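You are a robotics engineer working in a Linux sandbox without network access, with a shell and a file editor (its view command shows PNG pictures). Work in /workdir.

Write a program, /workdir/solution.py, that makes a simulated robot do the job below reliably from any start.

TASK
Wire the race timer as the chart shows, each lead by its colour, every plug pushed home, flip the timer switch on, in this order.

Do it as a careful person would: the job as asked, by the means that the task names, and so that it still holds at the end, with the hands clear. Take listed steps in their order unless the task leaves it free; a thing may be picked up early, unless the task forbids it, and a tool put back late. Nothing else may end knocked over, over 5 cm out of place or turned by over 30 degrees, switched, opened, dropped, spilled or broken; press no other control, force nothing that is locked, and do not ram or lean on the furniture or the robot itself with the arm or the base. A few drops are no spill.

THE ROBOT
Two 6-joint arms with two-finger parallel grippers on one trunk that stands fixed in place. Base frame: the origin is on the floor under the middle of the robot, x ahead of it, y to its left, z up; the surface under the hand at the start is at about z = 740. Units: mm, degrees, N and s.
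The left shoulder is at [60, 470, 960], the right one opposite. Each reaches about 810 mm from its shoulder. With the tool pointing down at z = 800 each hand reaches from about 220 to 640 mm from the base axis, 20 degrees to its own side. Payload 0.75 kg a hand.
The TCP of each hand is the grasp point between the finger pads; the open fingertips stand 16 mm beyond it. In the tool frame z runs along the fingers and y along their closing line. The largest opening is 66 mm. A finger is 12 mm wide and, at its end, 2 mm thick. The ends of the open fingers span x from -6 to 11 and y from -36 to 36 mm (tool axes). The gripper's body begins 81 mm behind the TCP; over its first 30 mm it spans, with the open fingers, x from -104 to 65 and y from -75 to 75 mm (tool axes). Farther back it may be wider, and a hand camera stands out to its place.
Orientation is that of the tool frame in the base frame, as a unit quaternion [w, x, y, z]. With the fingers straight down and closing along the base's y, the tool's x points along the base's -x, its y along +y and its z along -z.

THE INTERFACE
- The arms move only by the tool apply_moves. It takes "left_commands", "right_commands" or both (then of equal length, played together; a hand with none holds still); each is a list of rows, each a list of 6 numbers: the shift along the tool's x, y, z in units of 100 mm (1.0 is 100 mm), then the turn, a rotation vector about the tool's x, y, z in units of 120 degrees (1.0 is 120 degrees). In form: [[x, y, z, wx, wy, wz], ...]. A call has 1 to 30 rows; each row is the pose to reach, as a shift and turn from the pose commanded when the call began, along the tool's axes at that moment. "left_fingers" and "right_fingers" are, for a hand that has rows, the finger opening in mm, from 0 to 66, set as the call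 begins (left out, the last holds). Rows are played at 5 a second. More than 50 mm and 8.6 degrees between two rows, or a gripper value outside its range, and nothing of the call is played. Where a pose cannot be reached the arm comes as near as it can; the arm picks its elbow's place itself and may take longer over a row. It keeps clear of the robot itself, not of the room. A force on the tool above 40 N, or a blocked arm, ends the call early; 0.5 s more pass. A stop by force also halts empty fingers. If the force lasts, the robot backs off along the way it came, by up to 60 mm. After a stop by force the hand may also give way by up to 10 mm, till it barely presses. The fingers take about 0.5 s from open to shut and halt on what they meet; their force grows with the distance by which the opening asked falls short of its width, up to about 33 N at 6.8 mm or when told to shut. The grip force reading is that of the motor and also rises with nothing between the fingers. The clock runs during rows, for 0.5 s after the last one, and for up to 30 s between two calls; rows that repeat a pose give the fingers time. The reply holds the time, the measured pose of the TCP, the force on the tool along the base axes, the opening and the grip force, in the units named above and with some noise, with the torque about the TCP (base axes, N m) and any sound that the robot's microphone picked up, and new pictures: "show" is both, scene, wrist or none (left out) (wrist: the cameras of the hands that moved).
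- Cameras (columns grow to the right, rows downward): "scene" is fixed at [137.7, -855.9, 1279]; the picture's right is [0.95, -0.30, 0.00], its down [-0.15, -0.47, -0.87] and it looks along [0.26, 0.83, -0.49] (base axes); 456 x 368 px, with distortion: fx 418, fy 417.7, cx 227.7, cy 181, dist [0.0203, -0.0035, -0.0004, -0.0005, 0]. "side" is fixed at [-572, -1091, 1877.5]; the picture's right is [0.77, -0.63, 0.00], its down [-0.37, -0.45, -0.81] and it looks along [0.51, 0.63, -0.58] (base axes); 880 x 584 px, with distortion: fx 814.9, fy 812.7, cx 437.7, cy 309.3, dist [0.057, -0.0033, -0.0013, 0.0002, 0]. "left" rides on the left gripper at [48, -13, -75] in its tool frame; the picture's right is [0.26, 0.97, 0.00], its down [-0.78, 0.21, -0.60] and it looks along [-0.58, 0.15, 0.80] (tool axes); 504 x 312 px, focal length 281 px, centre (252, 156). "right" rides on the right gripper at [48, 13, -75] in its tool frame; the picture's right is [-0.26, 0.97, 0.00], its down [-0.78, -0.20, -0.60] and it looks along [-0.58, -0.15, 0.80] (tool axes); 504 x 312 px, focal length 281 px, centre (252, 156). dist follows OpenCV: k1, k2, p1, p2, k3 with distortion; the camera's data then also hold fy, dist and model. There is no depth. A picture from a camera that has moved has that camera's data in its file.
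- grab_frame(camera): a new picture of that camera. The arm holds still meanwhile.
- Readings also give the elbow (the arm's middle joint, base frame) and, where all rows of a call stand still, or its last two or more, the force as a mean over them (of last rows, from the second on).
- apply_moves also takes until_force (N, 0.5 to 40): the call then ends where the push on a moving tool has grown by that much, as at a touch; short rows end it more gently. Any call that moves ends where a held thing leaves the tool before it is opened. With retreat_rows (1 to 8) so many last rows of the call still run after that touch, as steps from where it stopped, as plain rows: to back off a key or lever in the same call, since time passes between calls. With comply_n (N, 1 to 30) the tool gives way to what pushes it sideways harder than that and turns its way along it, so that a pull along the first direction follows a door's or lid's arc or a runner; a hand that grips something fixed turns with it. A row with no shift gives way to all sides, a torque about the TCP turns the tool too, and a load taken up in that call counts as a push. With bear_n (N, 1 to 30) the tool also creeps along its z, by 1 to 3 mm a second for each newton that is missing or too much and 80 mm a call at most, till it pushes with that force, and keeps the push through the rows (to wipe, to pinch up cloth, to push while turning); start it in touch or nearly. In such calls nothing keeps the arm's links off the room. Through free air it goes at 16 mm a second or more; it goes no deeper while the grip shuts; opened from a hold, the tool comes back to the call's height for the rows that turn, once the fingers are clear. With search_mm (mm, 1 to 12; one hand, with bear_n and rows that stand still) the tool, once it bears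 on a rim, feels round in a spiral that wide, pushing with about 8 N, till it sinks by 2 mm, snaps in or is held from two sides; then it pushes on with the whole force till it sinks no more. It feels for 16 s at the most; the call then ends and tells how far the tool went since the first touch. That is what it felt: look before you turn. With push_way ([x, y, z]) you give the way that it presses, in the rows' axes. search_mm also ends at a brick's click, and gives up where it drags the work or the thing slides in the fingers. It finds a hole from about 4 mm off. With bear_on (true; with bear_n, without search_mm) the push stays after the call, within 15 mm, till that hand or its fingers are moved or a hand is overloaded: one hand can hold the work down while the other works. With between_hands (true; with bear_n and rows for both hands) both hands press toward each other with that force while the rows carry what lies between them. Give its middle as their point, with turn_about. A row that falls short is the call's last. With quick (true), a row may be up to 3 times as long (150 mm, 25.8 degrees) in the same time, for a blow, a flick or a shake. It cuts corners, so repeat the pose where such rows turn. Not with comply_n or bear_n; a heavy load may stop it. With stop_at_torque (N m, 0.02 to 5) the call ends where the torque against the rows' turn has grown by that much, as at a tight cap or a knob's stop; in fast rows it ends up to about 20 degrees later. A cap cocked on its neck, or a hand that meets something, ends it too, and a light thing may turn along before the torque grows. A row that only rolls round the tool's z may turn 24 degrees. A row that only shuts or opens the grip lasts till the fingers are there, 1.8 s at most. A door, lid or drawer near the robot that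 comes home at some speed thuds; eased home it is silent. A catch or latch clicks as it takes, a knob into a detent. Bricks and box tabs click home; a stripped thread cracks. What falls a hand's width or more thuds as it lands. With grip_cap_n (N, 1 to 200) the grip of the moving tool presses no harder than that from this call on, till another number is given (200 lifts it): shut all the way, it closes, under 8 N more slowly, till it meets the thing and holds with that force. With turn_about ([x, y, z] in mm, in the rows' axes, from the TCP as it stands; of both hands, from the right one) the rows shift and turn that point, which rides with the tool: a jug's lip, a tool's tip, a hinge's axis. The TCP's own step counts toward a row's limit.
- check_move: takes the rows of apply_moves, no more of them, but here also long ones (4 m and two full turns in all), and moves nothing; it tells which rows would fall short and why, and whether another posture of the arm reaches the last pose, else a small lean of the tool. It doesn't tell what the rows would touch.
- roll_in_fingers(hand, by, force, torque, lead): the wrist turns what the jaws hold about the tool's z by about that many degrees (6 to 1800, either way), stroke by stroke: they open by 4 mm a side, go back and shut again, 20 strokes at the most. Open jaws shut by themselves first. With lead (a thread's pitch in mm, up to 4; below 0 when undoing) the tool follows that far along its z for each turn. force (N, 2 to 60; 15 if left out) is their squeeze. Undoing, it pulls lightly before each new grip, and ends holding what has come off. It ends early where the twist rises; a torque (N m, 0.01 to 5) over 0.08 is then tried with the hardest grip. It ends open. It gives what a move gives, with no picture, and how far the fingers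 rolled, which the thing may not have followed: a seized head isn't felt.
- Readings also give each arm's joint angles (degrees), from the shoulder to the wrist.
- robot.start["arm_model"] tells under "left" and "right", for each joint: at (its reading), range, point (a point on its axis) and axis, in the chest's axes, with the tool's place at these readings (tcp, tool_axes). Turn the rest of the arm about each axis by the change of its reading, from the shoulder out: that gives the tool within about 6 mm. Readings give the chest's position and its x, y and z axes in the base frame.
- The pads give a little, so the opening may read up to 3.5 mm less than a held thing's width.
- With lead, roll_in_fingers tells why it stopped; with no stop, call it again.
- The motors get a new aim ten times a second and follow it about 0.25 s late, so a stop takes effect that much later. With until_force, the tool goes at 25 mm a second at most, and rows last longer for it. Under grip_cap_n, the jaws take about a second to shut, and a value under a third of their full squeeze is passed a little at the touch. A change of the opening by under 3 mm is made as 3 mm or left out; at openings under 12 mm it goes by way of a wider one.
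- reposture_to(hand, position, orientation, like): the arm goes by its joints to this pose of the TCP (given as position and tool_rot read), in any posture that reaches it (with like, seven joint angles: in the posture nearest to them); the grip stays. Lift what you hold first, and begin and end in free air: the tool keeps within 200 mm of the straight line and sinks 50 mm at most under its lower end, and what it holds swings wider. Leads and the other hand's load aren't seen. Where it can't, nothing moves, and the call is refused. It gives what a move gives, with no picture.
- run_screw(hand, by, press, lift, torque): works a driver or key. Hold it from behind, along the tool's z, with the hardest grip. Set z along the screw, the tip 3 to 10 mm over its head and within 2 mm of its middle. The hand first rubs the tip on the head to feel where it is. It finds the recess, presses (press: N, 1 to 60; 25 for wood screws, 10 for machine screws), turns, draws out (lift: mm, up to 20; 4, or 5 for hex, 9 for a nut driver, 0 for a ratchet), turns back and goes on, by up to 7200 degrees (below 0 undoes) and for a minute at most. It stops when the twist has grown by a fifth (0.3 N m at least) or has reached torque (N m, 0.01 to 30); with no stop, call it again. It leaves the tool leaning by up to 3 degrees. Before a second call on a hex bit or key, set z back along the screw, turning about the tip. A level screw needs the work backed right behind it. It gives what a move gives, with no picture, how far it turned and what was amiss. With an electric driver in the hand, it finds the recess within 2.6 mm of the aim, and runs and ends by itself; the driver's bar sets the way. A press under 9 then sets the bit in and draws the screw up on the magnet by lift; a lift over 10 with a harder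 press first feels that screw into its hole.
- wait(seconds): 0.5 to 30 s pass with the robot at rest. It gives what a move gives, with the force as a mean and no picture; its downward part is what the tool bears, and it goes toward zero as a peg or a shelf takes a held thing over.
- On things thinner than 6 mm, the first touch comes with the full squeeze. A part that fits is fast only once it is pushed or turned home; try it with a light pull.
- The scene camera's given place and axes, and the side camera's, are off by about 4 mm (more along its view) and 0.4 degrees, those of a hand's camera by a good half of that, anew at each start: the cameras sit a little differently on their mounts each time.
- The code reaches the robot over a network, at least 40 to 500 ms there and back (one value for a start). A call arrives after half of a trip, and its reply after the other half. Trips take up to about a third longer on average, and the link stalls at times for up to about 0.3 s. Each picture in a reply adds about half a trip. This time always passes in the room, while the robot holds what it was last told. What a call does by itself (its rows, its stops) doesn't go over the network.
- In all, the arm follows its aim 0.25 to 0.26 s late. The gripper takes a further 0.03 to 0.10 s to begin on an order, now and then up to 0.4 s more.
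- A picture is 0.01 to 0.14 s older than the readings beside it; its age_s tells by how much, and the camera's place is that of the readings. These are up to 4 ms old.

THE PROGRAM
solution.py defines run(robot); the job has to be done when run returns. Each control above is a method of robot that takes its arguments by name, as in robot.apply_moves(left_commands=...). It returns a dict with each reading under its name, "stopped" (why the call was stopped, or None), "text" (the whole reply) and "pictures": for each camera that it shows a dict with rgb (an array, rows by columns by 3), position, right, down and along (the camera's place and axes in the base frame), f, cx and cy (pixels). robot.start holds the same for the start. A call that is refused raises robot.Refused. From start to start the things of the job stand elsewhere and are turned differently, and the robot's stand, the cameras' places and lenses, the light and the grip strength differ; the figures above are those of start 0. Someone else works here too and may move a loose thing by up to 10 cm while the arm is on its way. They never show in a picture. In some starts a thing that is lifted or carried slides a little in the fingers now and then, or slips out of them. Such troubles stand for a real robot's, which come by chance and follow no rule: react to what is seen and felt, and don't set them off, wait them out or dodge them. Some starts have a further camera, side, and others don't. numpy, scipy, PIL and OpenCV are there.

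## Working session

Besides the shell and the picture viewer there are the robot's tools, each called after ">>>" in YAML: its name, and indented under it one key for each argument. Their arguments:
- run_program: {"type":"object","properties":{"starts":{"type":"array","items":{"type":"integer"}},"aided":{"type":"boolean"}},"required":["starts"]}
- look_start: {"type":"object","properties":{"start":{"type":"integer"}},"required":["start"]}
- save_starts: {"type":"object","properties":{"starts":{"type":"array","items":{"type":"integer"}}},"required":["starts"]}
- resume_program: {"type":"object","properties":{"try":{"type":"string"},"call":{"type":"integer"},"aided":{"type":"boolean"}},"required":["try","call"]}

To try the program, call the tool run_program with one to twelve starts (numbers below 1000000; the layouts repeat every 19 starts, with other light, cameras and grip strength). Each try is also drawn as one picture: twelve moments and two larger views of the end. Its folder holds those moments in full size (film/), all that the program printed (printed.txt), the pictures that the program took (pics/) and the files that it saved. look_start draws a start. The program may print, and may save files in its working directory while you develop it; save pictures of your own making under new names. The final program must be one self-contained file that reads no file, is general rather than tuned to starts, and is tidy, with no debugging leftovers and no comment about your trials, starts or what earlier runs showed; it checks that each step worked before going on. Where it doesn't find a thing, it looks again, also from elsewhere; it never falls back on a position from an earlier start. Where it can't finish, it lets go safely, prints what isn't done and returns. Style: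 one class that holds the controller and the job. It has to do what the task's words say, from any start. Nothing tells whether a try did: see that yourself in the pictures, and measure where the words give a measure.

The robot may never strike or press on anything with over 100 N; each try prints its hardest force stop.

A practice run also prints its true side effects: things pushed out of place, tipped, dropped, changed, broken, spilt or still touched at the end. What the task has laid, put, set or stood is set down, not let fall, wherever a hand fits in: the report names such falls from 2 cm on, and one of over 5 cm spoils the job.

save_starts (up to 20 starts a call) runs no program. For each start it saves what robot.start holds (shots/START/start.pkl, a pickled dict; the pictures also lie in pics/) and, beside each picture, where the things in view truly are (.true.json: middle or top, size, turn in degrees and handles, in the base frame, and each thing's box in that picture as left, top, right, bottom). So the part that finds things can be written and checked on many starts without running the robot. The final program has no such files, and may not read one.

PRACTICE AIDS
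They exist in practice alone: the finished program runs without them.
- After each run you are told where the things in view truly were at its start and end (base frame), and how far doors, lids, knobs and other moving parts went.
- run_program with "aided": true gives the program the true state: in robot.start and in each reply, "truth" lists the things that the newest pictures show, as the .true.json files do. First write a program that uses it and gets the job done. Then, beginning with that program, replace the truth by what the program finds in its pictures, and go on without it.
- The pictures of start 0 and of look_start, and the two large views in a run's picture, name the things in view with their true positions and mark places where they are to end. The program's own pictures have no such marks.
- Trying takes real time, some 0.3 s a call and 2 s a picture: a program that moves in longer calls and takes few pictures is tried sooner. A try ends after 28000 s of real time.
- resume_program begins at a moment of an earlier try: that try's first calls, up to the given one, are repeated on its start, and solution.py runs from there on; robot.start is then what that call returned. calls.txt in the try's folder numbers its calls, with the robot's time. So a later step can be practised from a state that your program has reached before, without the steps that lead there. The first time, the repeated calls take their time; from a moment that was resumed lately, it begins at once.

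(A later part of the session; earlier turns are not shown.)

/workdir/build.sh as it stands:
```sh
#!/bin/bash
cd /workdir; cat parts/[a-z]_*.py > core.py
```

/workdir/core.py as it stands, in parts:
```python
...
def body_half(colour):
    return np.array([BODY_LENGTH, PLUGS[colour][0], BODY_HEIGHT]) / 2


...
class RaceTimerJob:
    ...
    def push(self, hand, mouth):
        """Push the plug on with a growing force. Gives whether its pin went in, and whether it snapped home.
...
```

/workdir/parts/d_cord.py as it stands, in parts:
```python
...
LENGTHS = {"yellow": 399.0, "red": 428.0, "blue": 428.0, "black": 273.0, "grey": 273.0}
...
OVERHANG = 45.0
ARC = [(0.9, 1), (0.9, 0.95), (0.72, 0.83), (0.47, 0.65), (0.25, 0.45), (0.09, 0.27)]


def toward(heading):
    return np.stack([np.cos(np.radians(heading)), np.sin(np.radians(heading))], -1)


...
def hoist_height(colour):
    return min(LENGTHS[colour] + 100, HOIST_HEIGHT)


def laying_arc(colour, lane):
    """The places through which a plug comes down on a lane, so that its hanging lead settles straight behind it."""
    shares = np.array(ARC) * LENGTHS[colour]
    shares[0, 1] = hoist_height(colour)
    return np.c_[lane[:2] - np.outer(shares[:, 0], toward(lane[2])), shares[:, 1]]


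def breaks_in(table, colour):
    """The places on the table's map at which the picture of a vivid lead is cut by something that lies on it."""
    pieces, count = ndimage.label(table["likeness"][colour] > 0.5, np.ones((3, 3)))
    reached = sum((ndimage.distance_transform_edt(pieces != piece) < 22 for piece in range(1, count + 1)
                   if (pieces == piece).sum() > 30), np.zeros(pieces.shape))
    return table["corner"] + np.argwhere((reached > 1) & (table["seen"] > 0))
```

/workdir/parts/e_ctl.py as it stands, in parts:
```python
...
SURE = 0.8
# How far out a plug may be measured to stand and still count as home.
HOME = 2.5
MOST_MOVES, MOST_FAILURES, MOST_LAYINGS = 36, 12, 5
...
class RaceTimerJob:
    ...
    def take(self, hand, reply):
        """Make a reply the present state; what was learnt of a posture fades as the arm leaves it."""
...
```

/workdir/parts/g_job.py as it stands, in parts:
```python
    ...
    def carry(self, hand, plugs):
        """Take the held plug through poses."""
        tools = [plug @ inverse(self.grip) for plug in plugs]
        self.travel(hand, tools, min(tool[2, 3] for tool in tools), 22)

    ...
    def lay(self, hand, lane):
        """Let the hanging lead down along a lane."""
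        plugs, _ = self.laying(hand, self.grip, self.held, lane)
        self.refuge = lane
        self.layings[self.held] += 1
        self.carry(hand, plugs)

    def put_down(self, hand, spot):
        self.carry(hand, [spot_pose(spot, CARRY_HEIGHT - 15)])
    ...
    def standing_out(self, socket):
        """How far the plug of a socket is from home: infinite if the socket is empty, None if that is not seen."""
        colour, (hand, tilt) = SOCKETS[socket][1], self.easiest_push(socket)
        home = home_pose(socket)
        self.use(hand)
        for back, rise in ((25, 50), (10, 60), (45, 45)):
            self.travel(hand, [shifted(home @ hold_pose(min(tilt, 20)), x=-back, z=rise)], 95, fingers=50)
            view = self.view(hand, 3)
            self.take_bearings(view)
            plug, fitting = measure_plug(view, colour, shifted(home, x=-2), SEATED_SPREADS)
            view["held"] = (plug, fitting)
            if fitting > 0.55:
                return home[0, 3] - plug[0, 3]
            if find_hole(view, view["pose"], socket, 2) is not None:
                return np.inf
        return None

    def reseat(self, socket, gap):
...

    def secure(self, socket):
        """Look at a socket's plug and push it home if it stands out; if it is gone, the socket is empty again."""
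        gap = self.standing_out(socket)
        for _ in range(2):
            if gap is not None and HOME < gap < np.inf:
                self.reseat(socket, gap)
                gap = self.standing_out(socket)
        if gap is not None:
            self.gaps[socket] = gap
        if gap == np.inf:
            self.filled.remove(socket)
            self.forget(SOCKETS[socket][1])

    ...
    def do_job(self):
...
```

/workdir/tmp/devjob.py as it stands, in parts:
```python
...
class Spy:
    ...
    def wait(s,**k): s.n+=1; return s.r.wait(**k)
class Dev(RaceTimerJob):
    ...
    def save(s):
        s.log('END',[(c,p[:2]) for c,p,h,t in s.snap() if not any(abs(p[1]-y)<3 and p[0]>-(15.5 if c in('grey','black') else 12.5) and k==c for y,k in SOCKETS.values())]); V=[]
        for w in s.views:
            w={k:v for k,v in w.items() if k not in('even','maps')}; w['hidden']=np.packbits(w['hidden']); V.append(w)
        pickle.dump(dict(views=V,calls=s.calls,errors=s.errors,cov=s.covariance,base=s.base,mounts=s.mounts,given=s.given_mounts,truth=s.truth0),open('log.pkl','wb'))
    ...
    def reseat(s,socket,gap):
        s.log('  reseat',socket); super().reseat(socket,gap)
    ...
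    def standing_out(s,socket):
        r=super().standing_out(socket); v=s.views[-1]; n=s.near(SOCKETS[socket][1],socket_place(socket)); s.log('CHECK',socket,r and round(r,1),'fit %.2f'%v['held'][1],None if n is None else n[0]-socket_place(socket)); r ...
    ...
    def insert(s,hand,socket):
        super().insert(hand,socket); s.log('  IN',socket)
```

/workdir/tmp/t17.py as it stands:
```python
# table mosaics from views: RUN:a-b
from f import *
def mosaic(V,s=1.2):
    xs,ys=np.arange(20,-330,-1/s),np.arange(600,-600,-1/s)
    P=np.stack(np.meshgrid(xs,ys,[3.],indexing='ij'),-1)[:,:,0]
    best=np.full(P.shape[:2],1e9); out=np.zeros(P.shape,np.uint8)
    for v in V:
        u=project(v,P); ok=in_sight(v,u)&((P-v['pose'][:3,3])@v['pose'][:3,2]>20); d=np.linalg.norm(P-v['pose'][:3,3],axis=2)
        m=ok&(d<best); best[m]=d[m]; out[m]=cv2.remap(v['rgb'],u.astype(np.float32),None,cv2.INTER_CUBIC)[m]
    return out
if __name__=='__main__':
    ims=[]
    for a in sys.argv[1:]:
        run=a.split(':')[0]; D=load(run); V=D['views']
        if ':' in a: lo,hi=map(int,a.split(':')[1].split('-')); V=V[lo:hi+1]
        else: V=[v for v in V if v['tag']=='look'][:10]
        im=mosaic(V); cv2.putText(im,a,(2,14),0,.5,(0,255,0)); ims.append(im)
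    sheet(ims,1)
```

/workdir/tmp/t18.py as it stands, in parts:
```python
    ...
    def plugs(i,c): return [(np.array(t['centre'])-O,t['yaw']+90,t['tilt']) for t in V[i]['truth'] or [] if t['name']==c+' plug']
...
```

```bash
cd /workdir/tmp; cat t15.py; cat f.py; export OMP_NUM_THREADS=1; python3 t17.py 020_start63:365-368 ; tail -12 ../runs/020_start63/trace.txt | head -3 | cut -c1-200; sed -n 232,246p ../runs/020_start63/trace.txt | cut -c1-220
```

```text
# views of several runs: RUN:i,j,k ...
from f import *
ims=[]
for a in sys.argv[1:]:
    run,idx=a.split(':'); D=pickle.load(open(f'../runs/{run}/log.pkl','rb'))
    for i in map(int,idx.split(',')):
        v=D['views'][i]; im=(255*(v['rgb']/255.)**.7).astype(np.uint8)[::-1,::-1].copy(); cv2.putText(im,f"{run[-2:]} v{i} {v['tag']} {v['hand']} t{v['clock']:.0f}",(2,14),0,.5,(0,255,0)); ims.append(im)
sheet(ims,3)
import sys; sys.path.insert(0,'/workdir')
from core import *; import pickle, time
from PIL import Image
np.set_printoptions(precision=1,suppress=True,linewidth=200)
def load(run):
    D=pickle.load(open(f'/workdir/runs/{run}/log.pkl','rb'))
    for v in D['views']:
        v['even']=cv2.GaussianBlur(16 * np.sqrt(v['rgb'].astype(np.float32) + 4), (0, 0), 0.7)
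        v['hidden']=np.unpackbits(v['hidden'])[:312*504].reshape(312,504)>0
    if D['truth']:
        sw=[t for t in D['truth'] if 'switch' in t['name']][0]['centre']; D['O']=np.array([sw[0]-48,sw[1]+47,740])
    return D
def draw(v,colour,P,z=4,h=62):
    c=project(v,P[:3,3]); M=np.array([[z,0,-z*(c[0]-h)],[0,z,-z*(c[1]-h)]])
    im=cv2.warpAffine((255*(v['rgb']/255.)**.7).astype(np.uint8),M,(int(2*h*z),int(2*h*z)),flags=cv2.INTER_CUBIC)
    pts=plug_edges(colour,place(inverse(P),v['pose'][:3,3]))[0]
    for u in project(v,place(P,np.vstack([pts[::2],[(13+PLUGS[colour][1],0,0)]]))): cv2.circle(im,tuple(np.round(M@np.r_[u,1]).astype(int)),1,(255,0,255),-1)
    return im
def sheet(ims,n,path='/workdir/tmp/z.png'):
    ims=list(ims)
    while len(ims)%n and len(ims)>n: ims.append(ims[0]*0)
    Image.fromarray(np.vstack([np.hstack(ims[i:i+n]) for i in range(0,len(ims),n)])).save(path)
COL={'red':(255,0,0),'blue':(0,80,255),'yellow':(255,220,0),'black':(255,0,255),'grey':(0,255,0)}
def boxes(v,cam=None):
    cam=v['pose'] if cam is None else cam
    im=(255*(v['rgb']/255.)**.7).astype(np.uint8); im[v['hidden']]//=2
    for u in project(v,np.vstack([box_edges(cam,4)[0]]+[socket_place(n) for n in SOCKETS]),cam):
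        if abs(u).max()<1e3: cv2.circle(im,tuple(np.round(u).astype(int)),1,(255,0,255),-1)
    return im
[2972 #1408 v381] CHECK screen 2.3 fit 0.84 [-16.    1.5   0. ]
[2975 #1410 v382] CHECK timer screen 0.9 fit 0.88 [-14.   0.   0.]
[2977 #1412 v383] CHECK timer lane 2 0.7 fit 1.00 [-11.   0.   0.]
[2525 #1185 v315]   IN timer screen
[2567 #1209 v325] STEP 51 cpu 0.9 yel:0.94,0.00
[2567 #1209 v325]   pick yellow right t 14 lean 0 -> None cost 57.5 q 0.94 crowd 3.4 [ -93.8 -100.3] -87
[2588 #1218 v328]   held w 11.7 fit 0.95 0.91 0.74 rise 1.8 Fz 9 grip [ 2.1 -1.7  0.5] truth (array([ -95., -102.,   46.]), -171.0, 81)
[2605 #1224 v328]   put [-175.    80.    74.8]
[2612 #1229 v329] STEP 52 cpu 2.9 
[2612 #1229 v329]   pick yellow left t 14 lean 0 -> gate box cost 13.4 q 0.99 crowd 1.0 [-151.2  170.3] 62
[2634 #1238 v332]   held w 12.0 fit 1.00 0.98 0.82 rise -0.5 Fz 6 grip [ 0.3 -0.1  1.1] truth (array([-155.,  174.,   44.]), -28.0, 89)
[2643 #1241 v333]    sight line_up (np.True_, True) tip [-19.6  -0.5   1.1] -> [-20.2  -0.7   2.2] dgrip [ 0.3 -0.1  0.5] fit 0.82 23 48 true (array([-19. ,   0.6,   3. ]), 0.0, 90)
[2647 #1243 v334]    sight line_up (np.True_, True) tip [-16.1  -1.1   0.3] -> [-16.2  -1.1   0.2] dgrip [ 0.2 -0.1  0.5] fit 0.83 23 46 true (array([-15. ,  -0.4,   1. ]), -1.0, 91)
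[2652 #1245 v334]    felt -0.6
[2656 #1247 v335]    sight line_up (np.True_, True) tip [-16.1  -1.1   0.1] -> [-15.9  -1.1  -0.1] dgrip [ 0.2 -0.1  0.4] fit 0.88 22 46 true (array([-15. ,  -0.4,   0. ]), 0.0, 91)
[2671 #1253 v335]    push 4.8 10:6.7(0.1,-6) 14:9.3(-0.5,-10) 18:13.6S(-0.3,-10) 
[2675 #1255 v335]   IN gate box
[2683 #1261 v337] STEP 53 cpu 1.4 
```

View /workdir/tmp/z.png

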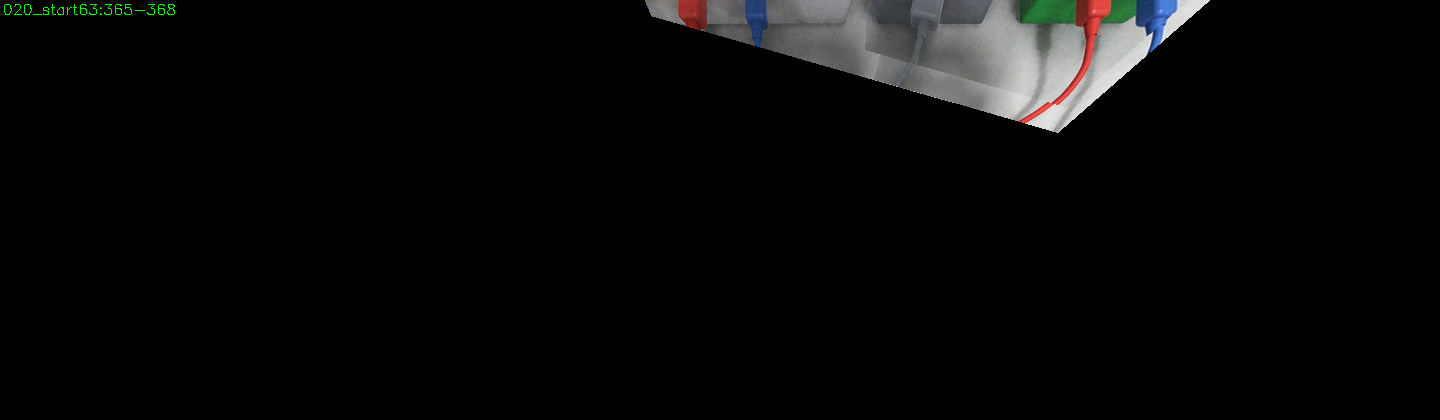

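```bash
cd /workdir/tmp; export OMP_NUM_THREADS=1; python3 t15.py 020_start63:365,366,381
```

```text
(no output)
```

View /workdir/tmp/z.png

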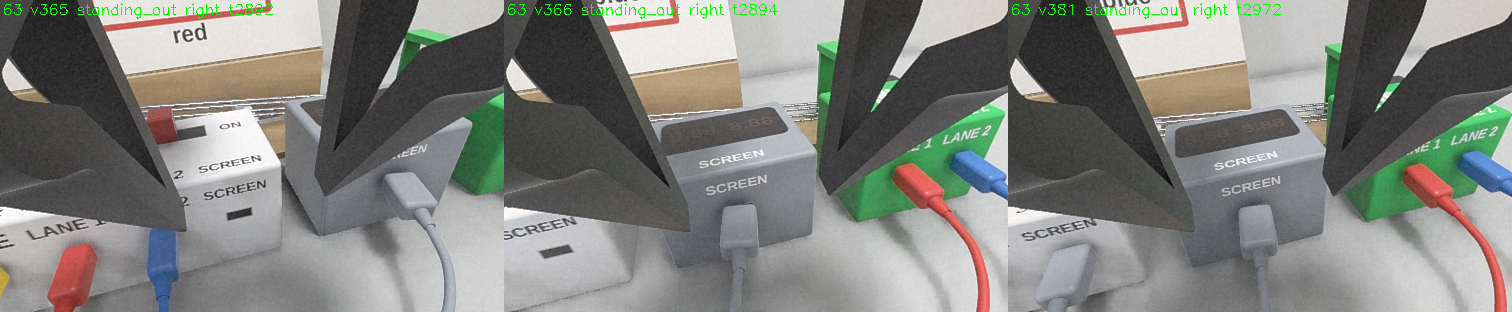

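```bash
cd /workdir; cat runs/0{15,16,17,18,19,20}_*/trace.txt 2>/dev/null | grep CHECK | python3 -c "
import sys,re,collections
D=collections.defaultdict(list)
for l in sys.stdin:
    m=re.search(r'CHECK (.*?) (None|inf|-?[\d.]+) fit ([\d.]+) (?:\[ *(-?[\d.]+)|None)',l)
    if m: D[(m[1],m[4])].append(m[2]+('' if float(m[3])>.7 else '('+m[3]+')'))
for k in sorted(D,key=str): print(k,' '.join(D[k]))
"; cat runs/0{19,20}_*/trace.txt | grep "push" | grep -v "S(" | cut -c1-150 | head -30; cat runs/0{19,20}_*/trace.txt | grep -c "push.*S("
```

```text
('battery', '-12.') 1.7(0.59)
('battery', '-13.') 0.4 0.2 0.5 0.2 0.5 0.4 0.4
('battery', '-14.') 0.9 0.8 0.5 0.5 0.7 0.5 0.2 0.2 0.3 0.6 0.6 0.5
('battery', '-140.') inf(0.14)
('battery', '-17.') 1.7 1.4
('battery', '-38.') inf(0.20)
('battery', '-96.') inf(0.29)
('finish lane 1', '-11.') 0.2 0.0 0.5 -0.0 -0.1 0.0 -0.7 -0.6 0.1 -0.3 -0.2 -0.4 0.4 0.1 -0.4 -0.3 -0.4 0.0 0.2 0.2 -0.6 -0.7 -0.6
('finish lane 1', '-12.') 1.0 0.9 0.8 1.2
('finish lane 1', '-13.') 0.9 1.0
('finish lane 1', '-28.') inf(0.26)
('finish lane 2', '-11.') 0.3 0.4 0.6 -0.4 -0.2 -0.6 -0.6 -0.6 -0.4 -0.0 0.1 0.3 0.0 0.0 -0.5 0.1 0.0 0.3 0.4 0.2 -0.1 0.0 -0.1 0.1 -0.0 0.2 0.2 -0.3 -0.4 -0.4
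('finish lane 2', '-12.') 0.9 0.7 0.3 0.4 -0.4 0.3
('gate box', '-11.') 0.6 0.6 0.7 -0.0 -0.1 -0.0 0.4 0.3 -0.0 0.4 0.2 0.6 0.2 0.4 0.4 0.3 0.4 0.3 0.2 0.2
('gate box', '-12.') 1.4 1.4 0.9 0.6
('gate box', '-13.') 1.8 1.7
('screen', '-14.') 1.1 0.8 0.8 0.8 inf(0.23) 0.3 -0.0 -0.3 0.7 0.4 0.8 0.4
('screen', '-15.') 1.4 1.0 1.0 1.1 None(0.37)
('screen', '-16.') 2.3
('screen', '-53.') inf(0.18)
('timer gate', '-11.') -0.0 0.0 0.4 0.3 0.4 0.3 0.6 0.4 0.6 0.4 0.4 0.5 0.5 0.4 0.5 0.5 0.5 0.5 0.4 0.4 0.5 0.3 0.3
('timer gate', '-13.') 2.2 2.2
('timer lane 1', '-11.') 0.0 0.8 1.0 0.1 -0.1 0.7 0.7 0.8 -0.1 1.1 0.9 0.4 0.1 0.0 0.2 0.5 0.6 0.3 0.5 0.5 0.5 0.4 0.4 0.2
('timer lane 1', '-12.') 1.2 1.2 1.2
('timer lane 1', '-14.') 3.2 2.8 2.7 2.7 2.8 2.8 2.8 2.8 2.7
('timer lane 2', '-11.') 0.3 0.1 0.1 0.4 0.0 0.2 0.3 0.4 0.1 0.4 0.3 0.5 0.3 0.4 0.4 0.7 0.8 0.8 0.7 0.4 0.7 0.7 0.7 0.3 0.3 0.3 0.6 0.8 0.7 0.3 0.4 0.4 0.3
('timer lane 2', '-12.') 1.0 0.9
('timer lane 2', '-14.') 2.9
('timer power', '-12.') inf(0.14)
('timer power', '-13.') 0.9 0.8 inf(0.20) 0.3 0.3 0.3 0.4 0.4 0.6 0.7 0.6 0.6 0.3
('timer power', '-14.') 0.5 0.4 0.3 0.6 1.9 1.5 0.3 0.2
('timer power', '-140.') inf(0.14)
('timer power', '-16.') 2.4
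('timer power', '-70.') inf(0.14)
('timer power', '-96.') inf(0.11)
('timer screen', '-14.') 0.9 2.4 0.5 1.4 1.2 1.2 0.2 0.1 -0.1 1.3 0.2 1.2 0.9 0.2
('timer screen', '-15.') -2.3(0.57) 1.4(0.63)
('timer screen', '-19.') None(0.36)
('timer screen', '-70.') inf(0.24)
[507 #246 v70]    push B -1.1 10:-0.5(4.0,-6) 14:6.0(-4.5,-12) 18:7.3(-1.6,-18) 21:8.5(-1.8,-23) 24:10.2(-1.1,-22) 
[968 #428 v123]    push B -0.1 10:-0.2(2.1,-10) 14:0.7(0.8,-15) 
[1089 #486 v140]    push B 4.1 10:7.8(0.7,-8) 14:9.7(0.9,-14) 18:11.9(0.1,-1) STOP
[1303 #591 v169]    push A 1.7 10:2.4(-3.5,-6) 14:2.7(-3.3,-11) 
[1322 #600 v170]    push B -2.2 10:-1.7(-0.8,-10) 14:-2.1(-1.5,-14) 
[1341 #609 v171]    push A -1.7 10:-2.7(-2.3,-7) 14:0.1(-3.4,-7) 
[1359 #618 v172]    push B -3.0 10:-2.9(0.0,-9) 14:-2.8(-2.2,-14) 
[1378 #627 v173]    push A 1.7 10:1.4(-0.6,-10) 14:1.6(-0.3,-13) 
[1571 #725 v204]    push B -0.5 10:2.1(0.7,-7) 14:7.4(-1.2,-11) 18:9.1(-0.0,-19) 21:9.8(0.3,-23) 24:10.7(0.4,-26) 
[1670 #770 v215]    push B -0.5 10:-0.8(-2.1,-13) 14:1.5(-0.7,-12) 
[1700 #785 v219]    push A 1.3 10:-0.9(1.5,-6) 14:-0.2(-0.7,-10) 
[1719 #794 v220]    push B -1.5 10:-4.4(-0.3,-9) 14:-1.0(-3.4,-5) 
[1738 #803 v221]    push A -5.3 10:-5.6(2.4,-7) 14:-5.3(-0.7,-14) 
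[1756 #812 v222]    push B -5.4 10:-5.0(-0.0,-13) 14:-4.8(-0.8,-17) 
[448 #233 v76]    push B -1.9 10:-0.8(-0.6,-10) 14:3.0(-0.7,-10) 
[465 #242 v77]    push A -1.7 10:-1.2(0.0,-12) 14:3.0(-1.4,-8) 
[422 #202 v63]    push B 0.7 10:1.2(5.6,-4) 
[447 #214 v64]    push A 0.9 10:1.1(2.6,-11) 14:5.8(-0.4,-15) 18:9.2(-2.8,-24) 21:9.3(-3.2,-33) 24:7.6(-3.9,-3) STOP
[468 #225 v66]    push B -1.9 10:-0.1(-4.6,-14) 14:-0.1(-5.0,-20) 
[605 #289 v79]    push B 2.5 10:6.6(0.3,-2) 14:9.5(-0.1,-9) 18:11.4(-0.3,-16) 21:11.5(-0.6,-23) 24:11.7(-0.7,-24) 
[631 #301 v80]    push A 2.3 10:6.0(-0.9,-4) 14:8.5(-0.5,-11) 18:10.9(0.0,-17) 21:10.9(-0.3,-26) 24:11.1(-0.3,-26) 
[1584 #746 v211]    push 10.4 10:11.2(0.1,-8) 14:11.9(-0.0,-17) 18:12.4(-0.0,-22) 21:12.2(-0.1,0) STOP
[1610 #758 v212]    push 9.7 10:10.4(-0.1,-11) 14:11.5(-0.1,-18) 18:11.9(-0.1,-20) 21:12.3(0.1,1) STOP
[1654 #784 v220]    push 9.6 10:10.4(-0.1,-13) 14:10.9(-0.2,-17) 18:12.2(0.2,-21) 21:13.3(0.1,0) STOP
[1680 #796 v221]    push 11.9 10:12.3(-0.7,-12) 14:14.1(-0.4,-17) 18:15.0(-0.2,-23) 21:14.6(-0.1,1) STOP
[1718 #816 v226]    push 10.4 10:11.0(0.0,-15) 14:11.7(-0.3,-18) 18:13.5(-0.2,-21) 21:13.3(-0.2,2) STOP
[1744 #828 v227]    push 12.4 10:12.9(-0.2,-14) 14:14.1(-0.4,-17) 18:15.4(-0.3,-22) 21:15.0(-0.2,1) STOP
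[618 #305 v90]    push -0.4 10:-0.2(0.9,-12) 14:0.0(-4.4,-18) 
[636 #314 v91]    push -0.3 10:-0.6(0.6,-12) 14:0.1(-1.9,-17) 
153
```

```bash
cd /workdir; python3 - <<'E'
p='parts/d_cord.py'; s=open(p).read()
s=s.replace('''ARC = [(0.9, 1), (0.9, 0.95), (0.72, 0.83), (0.47, 0.65), (0.25, 0.45), (0.09, 0.27)]
''','''# How far back and how high a plug is on its way down to a lane, in lengths of its lead.
DESCENT = np.array([(0.9, 0.95), (0.72, 0.83), (0.47, 0.65), (0.25, 0.45), (0.09, 0.27)])
''')
old=s[s.index('    shares = np.array(ARC)'):s.index('def breaks_in')]
s=s.replace(old,'''    backs, heights = LENGTHS[colour] * DESCENT.T
    return np.c_[lane[:2] - np.outer(np.r_[backs[0], backs], toward(lane[2])), np.r_[hoist_height(colour), heights]]


''')
open(p,'w').write(s)
p='parts/g_job.py'; s=open(p).read()
s=s.replace('''        """Let the hanging lead down along a lane."""''','''        """Let the hanging lead come to rest over the far end of a lane, then let it down along that."""''')
s=s.replace('''        self.carry(hand, plugs)

''','''        self.carry(hand, plugs[:1])
        self.take(hand, self.robot.wait(seconds=2.0))
        self.carry(hand, plugs[1:])

''')
s=s.replace('''infinite if the socket is empty, None if that is not seen."""''','''infinite if the socket is empty."""''')
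s=s.replace('''                return home[0, 3] - plug[0, 3]
''','''                return abs(home[0, 3] - plug[0, 3]) + body_half(colour)[1] * abs(plug[1, 0])
''')
s=s.replace('''                return np.inf
        return None
''','''                return np.inf
        return HOME
''')
old=s[s.index('    def secure(self'):s.index('        if gap == np.inf:')]
s=s.replace(old,'''    def secure(self, socket):
        """Look at a socket's plug and push it home if in doubt; if it is gone, the socket is empty again."""
        gap = self.standing_out(socket)
        for allowed in (SNUG, HOME):
            if allowed < gap < np.inf:
                self.reseat(socket, gap)
                gap = self.standing_out(socket)
        self.gaps[socket] = gap
''')
open(p,'w').write(s)
p='parts/e_ctl.py'; s=open(p).read()
s=s.replace('''# How far out a plug may be measured to stand and still count as home.
HOME = 2.5''','''# How far out a plug may be measured to stand before it is pushed again, and to count as home after that.
SNUG, HOME = 1.6, 2.5''')
open(p,'w').write(s)
E
./build.sh
cat > solution.py <<'E'
import sys; sys.path.insert(0,'/workdir/tmp')
from devjob import *
def run(robot):
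    j=Dev(robot)
    try: j.do_job()
    finally: j.save()
E
cp solution.py tmp/stub.py; cd tmp; export OMP_NUM_THREADS=1 OPENBLAS_NUM_THREADS=1; timeout 500 python3 sim.py 0 2>&1 | tail -20 | cut -c1-200
```

```text
0 15 51 13s R(-195,-10,-90)~5 Y(205,530,0)~7 K(180,-490,10)~16 B(-145,-70,90)>1 G(-195,-50,-90)~5 K(-170,70,80)~8 K(-145,110,-90)>3 Y(-195,-50,-90)>2
```

>>> run_program:
  starts: [76,77,78,79,80,81,82,83,84,85,87,88]
  aided: true

```text
start 76: the program ran to its end; ended at 1308 s after 639 calls; force stops 0; side effects: none; picture: runs/028_start76/film.png
truly, at the start (base frame, mm): red lead middle [330.0, 180.0, 743.0]; red plug middle [296.0, 392.0, 746.0], turned 9.0 degrees; red plug middle [363.0, -31.0, 746.0], turned -171.0 degrees; black lead middle [333.0, -224.0, 743.0]; black plug middle [285.0, -96.0, 746.0], turned 20.0 degrees; black plug middle [381.0, -352.0, 746.0], turned -160.0 degrees; grey lead middle [387.0, 379.0, 743.0]; grey plug middle [346.0, 509.0, 746.0], turned 18.0 degrees; grey plug middle [428.0, 249.0, 746.0], turned -162.0 degrees; blue lead middle [413.0, -219.0, 743.0]; blue plug middle [422.0, -5.0, 746.0], turned -2.0 degrees; blue plug middle [405.0, -433.0, 746.0], turned 179.0 degrees; yellow lead middle [398.0, -71.0, 743.0]; yellow plug middle [409.0, 128.0, 746.0], turned -2.0 degrees; yellow plug middle [366.0, -265.0, 746.0], turned 164.0 degrees; timer switch middle [528.0, -12.0, 816.0], slid to 0.0 (shut 0.0, open 15.0)
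truly, at the end (base frame, mm): red lead middle [381.0, -98.0, 759.0]; red plug middle [469.0, -240.0, 780.0], turned -90.0 degrees; red plug middle [469.0, 35.0, 780.0], turned -90.0 degrees; black lead middle [397.0, 155.0, 761.0]; black plug middle [467.0, 115.0, 780.0], turned -90.0 degrees; black plug middle [466.0, 210.0, 779.0], turned -91.0 degrees; grey lead middle [395.0, -85.0, 767.0]; grey plug middle [466.0, -45.0, 780.0], turned -90.0 degrees; grey plug middle [466.0, -140.0, 780.0], turned -90.0 degrees; blue lead middle [382.0, -147.0, 757.0]; blue plug middle [469.0, -280.0, 780.0], turned -90.0 degrees; blue plug middle [469.0, -5.0, 780.0], turned -90.0 degrees; yellow lead middle [381.0, 195.0, 759.0]; yellow plug middle [469.0, 75.0, 780.0], turned -90.0 degrees; yellow plug middle [469.0, 305.0, 780.0], turned -90.0 degrees; timer switch middle [528.0, -28.0, 816.0], slid to 15.0 (shut 0.0, open 15.0)
truly, parts that move: timer switch slides from 0 (shut) to 15 (open) mm: 0 at the start, 0 to 15 on the way, 15 at the end
MARK insp1 t 1247.7 call 600
MARK switch t 1275.7 call 621
All leads are plugged in and the timer is on.

start 77: the program ran to its end; ended at 1022 s after 569 calls; force stops 0; side effects: none; picture: runs/028_start77/film.png
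truly, at the start (base frame, mm): red lead middle [385.0, 140.0, 743.0]; red plug middle [346.0, 351.0, 746.0], turned 10.0 degrees; red plug middle [424.0, -70.0, 746.0], turned -170.0 degrees; black lead middle [347.0, -184.0, 745.0]; black plug middle [378.0, -50.0, 746.0], turned -18.0 degrees; black plug middle [339.0, -319.0, 746.0], turned -179.0 degrees; grey lead middle [513.0, 276.0, 743.0]; grey plug middle [545.0, 408.0, 746.0], turned -14.0 degrees; grey plug middle [480.0, 143.0, 746.0], turned 166.0 degrees; blue lead middle [347.0, -200.0, 743.0]; blue plug middle [286.0, 5.0, 746.0], turned 20.0 degrees; blue plug middle [399.0, -408.0, 746.0], turned -165.0 degrees; yellow lead middle [475.0, 86.0, 743.0]; yellow plug middle [460.0, 284.0, 746.0], turned 4.0 degrees; yellow plug middle [490.0, -113.0, 746.0], turned -176.0 degrees; timer switch middle [578.0, -62.0, 816.0], slid to 0.0 (shut 0.0, open 15.0)
truly, at the end (base frame, mm): red lead middle [431.0, -148.0, 759.0]; red plug middle [519.0, -290.0, 780.0], turned -90.0 degrees; red plug middle [519.0, -15.0, 780.0], turned -89.0 degrees; black lead middle [444.0, 105.0, 768.0]; black plug middle [516.0, 65.0, 780.0], turned -90.0 degrees; black plug middle [516.0, 160.0, 781.0], turned -91.0 degrees; grey lead middle [444.0, -135.0, 770.0]; grey plug middle [516.0, -95.0, 780.0], turned -90.0 degrees; grey plug middle [516.0, -190.0, 781.0], turned -89.0 degrees; blue lead middle [432.0, -197.0, 758.0]; blue plug middle [519.0, -55.0, 780.0], turned -90.0 degrees; blue plug middle [519.0, -330.0, 780.0], turned -90.0 degrees; yellow lead middle [431.0, 145.0, 758.0]; yellow plug middle [519.0, 25.0, 780.0], turned -90.0 degrees; yellow plug middle [519.0, 255.0, 780.0], turned -90.0 degrees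; timer switch middle [578.0, -77.0, 816.0], slid to 15.0 (shut 0.0, open 15.0)
truly, parts that move: timer switch slides from 0 (shut) to 15 (open) mm: 0 at the start, 0 to 15 on the way, 15 at the end
MARK insp1 t 971.1 call 530
MARK switch t 993.6 call 551
All leads are plugged in and the timer is on.

start 78: the program ran to its end; ended at 1145 s after 588 calls; force stops 0; side effects: none; picture: runs/028_start78/film.png
truly, at the start (base frame, mm): red lead middle [349.0, 79.0, 743.0]; red plug middle [283.0, 283.0, 746.0], turned 18.0 degrees; red plug middle [414.0, -125.0, 746.0], turned -162.0 degrees; black lead middle [328.0, -317.0, 743.0]; black plug middle [350.0, -182.0, 746.0], turned -9.0 degrees; black plug middle [307.0, -452.0, 746.0], turned 171.0 degrees; grey lead middle [404.0, 224.0, 743.0]; grey plug middle [439.0, 356.0, 746.0], turned -10.0 degrees; grey plug middle [392.0, 87.0, 746.0], turned 170.0 degrees; blue lead middle [465.0, -308.0, 743.0]; blue plug middle [463.0, -94.0, 746.0], turned 1.0 degrees; blue plug middle [468.0, -521.0, 746.0], turned -179.0 degrees; yellow lead middle [433.0, -32.0, 743.0]; yellow plug middle [402.0, 165.0, 746.0], turned 9.0 degrees; yellow plug middle [464.0, -228.0, 746.0], turned -171.0 degrees; timer switch middle [578.0, -62.0, 816.0], slid to 0.0 (shut 0.0, open 15.0)
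truly, at the end (base frame, mm): red lead middle [430.0, -149.0, 759.0]; red plug middle [519.0, -290.0, 780.0], turned -90.0 degrees; red plug middle [519.0, -15.0, 780.0], turned -89.0 degrees; black lead middle [448.0, 104.0, 761.0]; black plug middle [516.0, 160.0, 780.0], turned -91.0 degrees; black plug middle [517.0, 65.0, 780.0], turned -90.0 degrees; grey lead middle [443.0, -139.0, 769.0]; grey plug middle [516.0, -190.0, 781.0], turned -89.0 degrees; grey plug middle [516.0, -95.0, 781.0], turned -90.0 degrees; blue lead middle [432.0, -197.0, 758.0]; blue plug middle [519.0, -55.0, 780.0], turned -90.0 degrees; blue plug middle [519.0, -330.0, 780.0], turned -90.0 degrees; yellow lead middle [431.0, 145.0, 758.0]; yellow plug middle [519.0, 25.0, 780.0], turned -90.0 degrees; yellow plug middle [519.0, 255.0, 780.0], turned -90.0 degrees; timer switch middle [578.0, -77.0, 816.0], slid to 15.0 (shut 0.0, open 15.0)
truly, parts that move: timer switch slides from 0 (shut) to 15 (open) mm: 0 at the start, 0 to 15 on the way, 15 at the end
MARK insp1 t 1088.1 call 549
MARK switch t 1114.8 call 570
All leads are plugged in and the timer is on.

start 79: the program ran to its end; ended at 1325 s after 641 calls; force stops 0; side effects: none; picture: runs/028_start79/film.png
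truly, at the start (base frame, mm): red lead middle [321.0, 150.0, 743.0]; red plug middle [287.0, 360.0, 746.0], turned 5.0 degrees; red plug middle [363.0, -58.0, 746.0], turned -169.0 degrees; black lead middle [263.0, -133.0, 743.0]; black plug middle [248.0, 3.0, 746.0], turned 6.0 degrees; black plug middle [278.0, -269.0, 746.0], turned -174.0 degrees; grey lead middle [354.0, 353.0, 743.0]; grey plug middle [387.0, 484.0, 746.0], turned -16.0 degrees; grey plug middle [320.0, 221.0, 746.0], turned 164.0 degrees; blue lead middle [313.0, -215.0, 743.0]; blue plug middle [326.0, -1.0, 746.0], turned -3.0 degrees; blue plug middle [300.0, -428.0, 746.0], turned 177.0 degrees; yellow lead middle [446.0, -89.0, 743.0]; yellow plug middle [442.0, 110.0, 746.0], turned 1.0 degrees; yellow plug middle [451.0, -288.0, 746.0], turned -179.0 degrees; timer switch middle [528.0, -12.0, 816.0], slid to 0.0 (shut 0.0, open 15.0)
truly, at the end (base frame, mm): red lead middle [381.0, -98.0, 758.0]; red plug middle [468.0, 35.0, 780.0], turned -90.0 degrees; red plug middle [469.0, -240.0, 780.0], turned -90.0 degrees; black lead middle [397.0, 155.0, 763.0]; black plug middle [466.0, 115.0, 780.0], turned -90.0 degrees; black plug middle [466.0, 210.0, 781.0], turned -90.0 degrees; grey lead middle [397.0, -84.0, 764.0]; grey plug middle [466.0, -45.0, 780.0], turned -90.0 degrees; grey plug middle [466.0, -140.0, 781.0], turned -90.0 degrees; blue lead middle [382.0, -148.0, 757.0]; blue plug middle [469.0, -5.0, 780.0], turned -89.0 degrees; blue plug middle [469.0, -280.0, 780.0], turned -90.0 degrees; yellow lead middle [380.0, 195.0, 758.0]; yellow plug middle [469.0, 305.0, 780.0], turned -90.0 degrees; yellow plug middle [469.0, 75.0, 780.0], turned -90.0 degrees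; timer switch middle [528.0, -27.0, 816.0], slid to 15.0 (shut 0.0, open 15.0)
truly, parts that move: timer switch slides from 0 (shut) to 15 (open) mm: 0 at the start, 0 to 15 on the way, 15 at the end
MARK insp1 t 1262.3 call 602
MARK switch t 1291.6 call 623
All leads are plugged in and the timer is on.

start 80: the simulator could not run this start; take another

start 81: the program ran to its end; ended at 1225 s after 627 calls; force stops 0; side effects: none; picture: runs/028_start81/film.png
truly, at the start (base frame, mm): red lead middle [331.0, 268.0, 743.0]; red plug middle [305.0, 480.0, 746.0], turned 6.0 degrees; red plug middle [356.0, 56.0, 746.0], turned -174.0 degrees; black lead middle [241.0, -244.0, 743.0]; black plug middle [243.0, -107.0, 746.0], turned -1.0 degrees; black plug middle [239.0, -380.0, 746.0], turned 179.0 degrees; grey lead middle [333.0, 355.0, 745.0]; grey plug middle [355.0, 489.0, 746.0], turned -12.0 degrees; grey plug middle [316.0, 219.0, 747.0], turned 175.0 degrees; blue lead middle [391.0, -124.0, 744.0]; blue plug middle [400.0, 77.0, 746.0], turned 17.0 degrees; blue plug middle [351.0, -327.0, 746.0], turned 178.0 degrees; yellow lead middle [381.0, -60.0, 743.0]; yellow plug middle [363.0, 138.0, 746.0], turned 5.0 degrees; yellow plug middle [399.0, -258.0, 746.0], turned -176.0 degrees; timer switch middle [528.0, -12.0, 816.0], slid to 0.0 (shut 0.0, open 15.0)
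truly, at the end (base frame, mm): red lead middle [381.0, -99.0, 758.0]; red plug middle [469.0, -240.0, 780.0], turned -90.0 degrees; red plug middle [469.0, 35.0, 780.0], turned -90.0 degrees; black lead middle [398.0, 154.0, 763.0]; black plug middle [466.0, 210.0, 780.0], turned -91.0 degrees; black plug middle [466.0, 115.0, 781.0], turned -90.0 degrees; grey lead middle [397.0, -84.0, 765.0]; grey plug middle [466.0, -45.0, 781.0], turned -90.0 degrees; grey plug middle [466.0, -140.0, 781.0], turned -90.0 degrees; blue lead middle [382.0, -147.0, 757.0]; blue plug middle [469.0, -280.0, 780.0], turned -90.0 degrees; blue plug middle [469.0, -5.0, 780.0], turned -89.0 degrees; yellow lead middle [380.0, 195.0, 759.0]; yellow plug middle [469.0, 75.0, 780.0], turned -90.0 degrees; yellow plug middle [469.0, 305.0, 780.0], turned -90.0 degrees; timer switch middle [528.0, -27.0, 816.0], slid to 15.0 (shut 0.0, open 15.0)
truly, parts that move: timer switch slides from 0 (shut) to 15 (open) mm: 0 at the start, 0 to 15 on the way, 15 at the end
MARK insp1 t 1136.2 call 575
MARK switch t 1193.6 call 609
All leads are plugged in and the timer is on.

start 82: the program did not end by itself; ended at 815 s after 460 calls; force stops 1, the hardest at 40 N; side effects: none; picture: runs/028_start82/film.png
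truly, at the start (base frame, mm): red lead middle [417.0, 41.0, 744.0]; red plug middle [402.0, 253.0, 746.0], turned 0.0 degrees; red plug middle [426.0, -170.0, 746.0], turned 178.0 degrees; black lead middle [398.0, -296.0, 743.0]; black plug middle [346.0, -170.0, 746.0], turned 22.0 degrees; black plug middle [450.0, -423.0, 746.0], turned -158.0 degrees; grey lead middle [432.0, 254.0, 743.0]; grey plug middle [378.0, 380.0, 746.0], turned 23.0 degrees; grey plug middle [486.0, 129.0, 746.0], turned -157.0 degrees; blue lead middle [362.0, -181.0, 743.0]; blue plug middle [381.0, 32.0, 746.0], turned -5.0 degrees; blue plug middle [342.0, -394.0, 746.0], turned 175.0 degrees; yellow lead middle [449.0, -58.0, 744.0]; yellow plug middle [444.0, 119.0, 747.0], turned -24.0 degrees; yellow plug middle [494.0, -241.0, 746.0], turned -180.0 degrees; timer switch middle [578.0, -62.0, 816.0], slid to 0.0 (shut 0.0, open 15.0)
truly, at the end (base frame, mm): red lead middle [431.0, -148.0, 758.0]; red plug middle [519.0, -290.0, 780.0], turned -90.0 degrees; red plug middle [519.0, -15.0, 780.0], turned -89.0 degrees; black lead middle [498.0, -538.0, 744.0]; black plug middle [362.0, -542.0, 746.0], turned 96.0 degrees; black plug middle [634.0, -545.0, 748.0], turned -92.0 degrees; grey lead middle [253.0, -26.0, 620.0]; grey plug middle [247.0, -22.0, 755.0], turned -33.0 degrees; grey plug middle [258.0, -25.0, 482.0], turned 141.0 degrees; blue lead middle [431.0, -197.0, 757.0]; blue plug middle [519.0, -330.0, 780.0], turned -90.0 degrees; blue plug middle [519.0, -55.0, 780.0], turned -90.0 degrees; yellow lead middle [522.0, 479.0, 743.0]; yellow plug middle [326.0, 508.0, 746.0], turned 80.0 degrees; timer switch middle [578.0, -62.0, 816.0], slid to 0.0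 (shut 0.0, open 15.0)
truly, parts that move: timer switch slides from 0 (shut) to 15 (open) mm: 0 at the start, 0 to 0 on the way, 0 at the end
Setback: the grey plug did not go home in the screen socket

start 83: the simulator could not run this start; take another

start 84: the program ran to its end; ended at 1299 s after 727 calls; force stops 1, the hardest at 40 N; side effects: none; picture: runs/028_start84/film.png
truly, at the start (base frame, mm): red lead middle [378.0, 340.0, 743.0]; red plug middle [403.0, 552.0, 746.0], turned -7.0 degrees; red plug middle [353.0, 127.0, 746.0], turned 173.0 degrees; black lead middle [297.0, -143.0, 743.0]; black plug middle [301.0, -6.0, 746.0], turned -2.0 degrees; black plug middle [293.0, -279.0, 746.0], turned 178.0 degrees; grey lead middle [413.0, 299.0, 743.0]; grey plug middle [397.0, 434.0, 746.0], turned 7.0 degrees; grey plug middle [429.0, 163.0, 746.0], turned -173.0 degrees; blue lead middle [363.0, -133.0, 743.0]; blue plug middle [313.0, 75.0, 746.0], turned 13.0 degrees; blue plug middle [412.0, -341.0, 746.0], turned -167.0 degrees; yellow lead middle [408.0, 69.0, 743.0]; yellow plug middle [394.0, 268.0, 746.0], turned 4.0 degrees; yellow plug middle [423.0, -129.0, 746.0], turned -176.0 degrees; timer switch middle [528.0, -12.0, 816.0], slid to 0.0 (shut 0.0, open 15.0)
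truly, at the end (base frame, mm): red lead middle [381.0, -98.0, 759.0]; red plug middle [469.0, -240.0, 780.0], turned -90.0 degrees; red plug middle [469.0, 35.0, 780.0], turned -90.0 degrees; black lead middle [398.0, 153.0, 763.0]; black plug middle [466.0, 210.0, 781.0], turned -90.0 degrees; black plug middle [466.0, 115.0, 781.0], turned -90.0 degrees; grey lead middle [395.0, -85.0, 768.0]; grey plug middle [466.0, -45.0, 780.0], turned -90.0 degrees; grey plug middle [466.0, -140.0, 781.0], turned -89.0 degrees; blue lead middle [380.0, -136.0, 756.0]; blue plug middle [469.0, -5.0, 780.0], turned -90.0 degrees; blue plug middle [468.0, -280.0, 780.0], turned -137.0 degrees; yellow lead middle [381.0, 195.0, 759.0]; yellow plug middle [469.0, 75.0, 780.0], turned -90.0 degrees; yellow plug middle [469.0, 305.0, 780.0], turned -90.0 degrees; timer switch middle [528.0, -28.0, 816.0], slid to 15.0 (shut 0.0, open 15.0)
truly, parts that move: timer switch slides from 0 (shut) to 15 (open) mm: 0 at the start, 0 to 15 on the way, 15 at the end
Setback: the blue plug did not go home in the finish lane 2 socket
MARK insp1 t 1245.7 call 688
MARK switch t 1270.0 call 709
All leads are plugged in and the timer is on.

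start 85: the program ran to its end; ended at 1142 s after 584 calls; force stops 0; side effects: none; picture: runs/028_start85/film.png
truly, at the start (base frame, mm): red lead middle [341.0, 312.0, 743.0]; red plug middle [326.0, 525.0, 746.0], turned 4.0 degrees; red plug middle [355.0, 98.0, 746.0], turned -176.0 degrees; black lead middle [290.0, -277.0, 743.0]; black plug middle [296.0, -140.0, 746.0], turned -2.0 degrees; black plug middle [285.0, -414.0, 746.0], turned 178.0 degrees; grey lead middle [422.0, 281.0, 743.0]; grey plug middle [434.0, 417.0, 746.0], turned -5.0 degrees; grey plug middle [408.0, 145.0, 746.0], turned 175.0 degrees; blue lead middle [403.0, -175.0, 743.0]; blue plug middle [346.0, 31.0, 746.0], turned 15.0 degrees; blue plug middle [458.0, -382.0, 746.0], turned -164.0 degrees; yellow lead middle [432.0, -72.0, 743.0]; yellow plug middle [455.0, 125.0, 746.0], turned -4.0 degrees; yellow plug middle [392.0, -266.0, 747.0], turned 163.0 degrees; timer switch middle [528.0, -12.0, 816.0], slid to 0.0 (shut 0.0, open 15.0)
truly, at the end (base frame, mm): red lead middle [381.0, -98.0, 759.0]; red plug middle [469.0, 35.0, 780.0], turned -90.0 degrees; red plug middle [469.0, -240.0, 780.0], turned -90.0 degrees; black lead middle [398.0, 154.0, 762.0]; black plug middle [466.0, 210.0, 780.0], turned -91.0 degrees; black plug middle [466.0, 115.0, 781.0], turned -90.0 degrees; grey lead middle [394.0, -85.0, 767.0]; grey plug middle [466.0, -140.0, 781.0], turned -89.0 degrees; grey plug middle [466.0, -45.0, 780.0], turned -90.0 degrees; blue lead middle [382.0, -147.0, 757.0]; blue plug middle [469.0, -280.0, 780.0], turned -90.0 degrees; blue plug middle [469.0, -5.0, 780.0], turned -89.0 degrees; yellow lead middle [381.0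, 196.0, 759.0]; yellow plug middle [469.0, 75.0, 780.0], turned -91.0 degrees; yellow plug middle [469.0, 305.0, 780.0], turned -90.0 degrees; timer switch middle [528.0, -28.0, 816.0], slid to 15.0 (shut 0.0, open 15.0)
truly, parts that move: timer switch slides from 0 (shut) to 15 (open) mm: 0 at the start, 0 to 15 on the way, 15 at the end
MARK insp1 t 1083.6 call 545
MARK switch t 1110.1 call 566
All leads are plugged in and the timer is on.

start 87: the program ran to its end; ended at 1190 s after 580 calls; force stops 0; side effects: none; picture: runs/028_start87/film.png
truly, at the start (base frame, mm): red lead middle [346.0, 187.0, 743.0]; red plug middle [407.0, 393.0, 746.0], turned -16.0 degrees; red plug middle [286.0, -18.0, 746.0], turned 164.0 degrees; black lead middle [323.0, -164.0, 743.0]; black plug middle [351.0, -30.0, 746.0], turned -12.0 degrees; black plug middle [294.0, -298.0, 746.0], turned 168.0 degrees; grey lead middle [296.0, 212.0, 743.0]; grey plug middle [297.0, 348.0, 746.0], turned -1.0 degrees; grey plug middle [294.0, 75.0, 746.0], turned 179.0 degrees; blue lead middle [404.0, -228.0, 743.0]; blue plug middle [447.0, -19.0, 746.0], turned -12.0 degrees; blue plug middle [361.0, -438.0, 746.0], turned 168.0 degrees; yellow lead middle [408.0, -66.0, 743.0]; yellow plug middle [412.0, 133.0, 746.0], turned -1.0 degrees; yellow plug middle [405.0, -265.0, 747.0], turned -179.0 degrees; timer switch middle [528.0, -12.0, 816.0], slid to 0.0 (shut 0.0, open 15.0)
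truly, at the end (base frame, mm): red lead middle [381.0, -98.0, 759.0]; red plug middle [469.0, -240.0, 780.0], turned -90.0 degrees; red plug middle [469.0, 35.0, 780.0], turned -90.0 degrees; black lead middle [395.0, 154.0, 768.0]; black plug middle [467.0, 115.0, 780.0], turned -90.0 degrees; grey lead middle [395.0, -85.0, 766.0]; grey plug middle [466.0, -140.0, 781.0], turned -90.0 degrees; grey plug middle [466.0, -45.0, 780.0], turned -90.0 degrees; blue lead middle [382.0, -146.0, 757.0]; blue plug middle [469.0, -280.0, 780.0], turned -90.0 degrees; blue plug middle [469.0, -5.0, 780.0], turned -90.0 degrees; yellow lead middle [381.0, 195.0, 757.0]; yellow plug middle [469.0, 305.0, 780.0], turned -90.0 degrees; yellow plug middle [469.0, 75.0, 780.0], turned -90.0 degrees; timer switch middle [528.0, -28.0, 816.0], slid to 15.0 (shut 0.0, open 15.0)
truly, parts that move: timer switch slides from 0 (shut) to 15 (open) mm: 0 at the start, 0 to 15 on the way, 15 at the end
MARK insp1 t 1130.0 call 541
MARK switch t 1158.1 call 562
All leads are plugged in and the timer is on.

start 88: the program did not end by itself; ended at 733 s after 427 calls; force stops 0; side effects: none; picture: runs/028_start88/film.png
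truly, at the start (base frame, mm): red lead middle [381.0, 126.0, 743.0]; red plug middle [426.0, 336.0, 746.0], turned -12.0 degrees; red plug middle [336.0, -83.0, 746.0], turned 168.0 degrees; black lead middle [372.0, -235.0, 743.0]; black plug middle [415.0, -105.0, 746.0], turned -18.0 degrees; black plug middle [330.0, -365.0, 746.0], turned 162.0 degrees; grey lead middle [456.0, 77.0, 745.0]; grey plug middle [435.0, 211.0, 746.0], turned 6.0 degrees; grey plug middle [492.0, -55.0, 748.0], turned -160.0 degrees; blue lead middle [452.0, -360.0, 743.0]; blue plug middle [498.0, -151.0, 746.0], turned -12.0 degrees; blue plug middle [406.0, -569.0, 746.0], turned 168.0 degrees; yellow lead middle [441.0, -157.0, 743.0]; yellow plug middle [486.0, 37.0, 746.0], turned -12.0 degrees; yellow plug middle [397.0, -351.0, 746.0], turned 167.0 degrees; timer switch middle [578.0, -112.0, 816.0], slid to 0.0 (shut 0.0, open 15.0)
truly, at the end (base frame, mm): red lead middle [431.0, -200.0, 757.0]; red plug middle [519.0, -65.0, 780.0], turned -89.0 degrees; red plug middle [519.0, -340.0, 780.0], turned -90.0 degrees; black lead middle [599.0, -548.0, 743.0]; black plug middle [467.0, -579.0, 746.0], turned 110.0 degrees; black plug middle [734.0, -530.0, 747.0], turned -82.0 degrees; grey lead middle [333.0, 81.0, 744.0]; grey plug middle [339.0, -53.0, 748.0], turned 180.0 degrees; grey plug middle [325.0, 217.0, 746.0], turned 2.0 degrees; blue lead middle [431.0, -246.0, 757.0]; blue plug middle [519.0, -380.0, 780.0], turned -91.0 degrees; blue plug middle [519.0, -105.0, 780.0], turned -89.0 degrees; yellow lead middle [516.0, -604.0, 743.0]; yellow plug middle [318.0, -611.0, 746.0], turned 90.0 degrees; yellow plug middle [711.0, -611.0, 747.0], turned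 -95.0 degrees; timer switch middle [578.0, -112.0, 816.0], slid to 0.0 (shut 0.0, open 15.0)
truly, parts that move: timer switch slides from 0 (shut) to 15 (open) mm: 0 at the start, 0 to 0 on the way, 0 at the end
Setback: the red plug sits too far forward or back in the fingers
```

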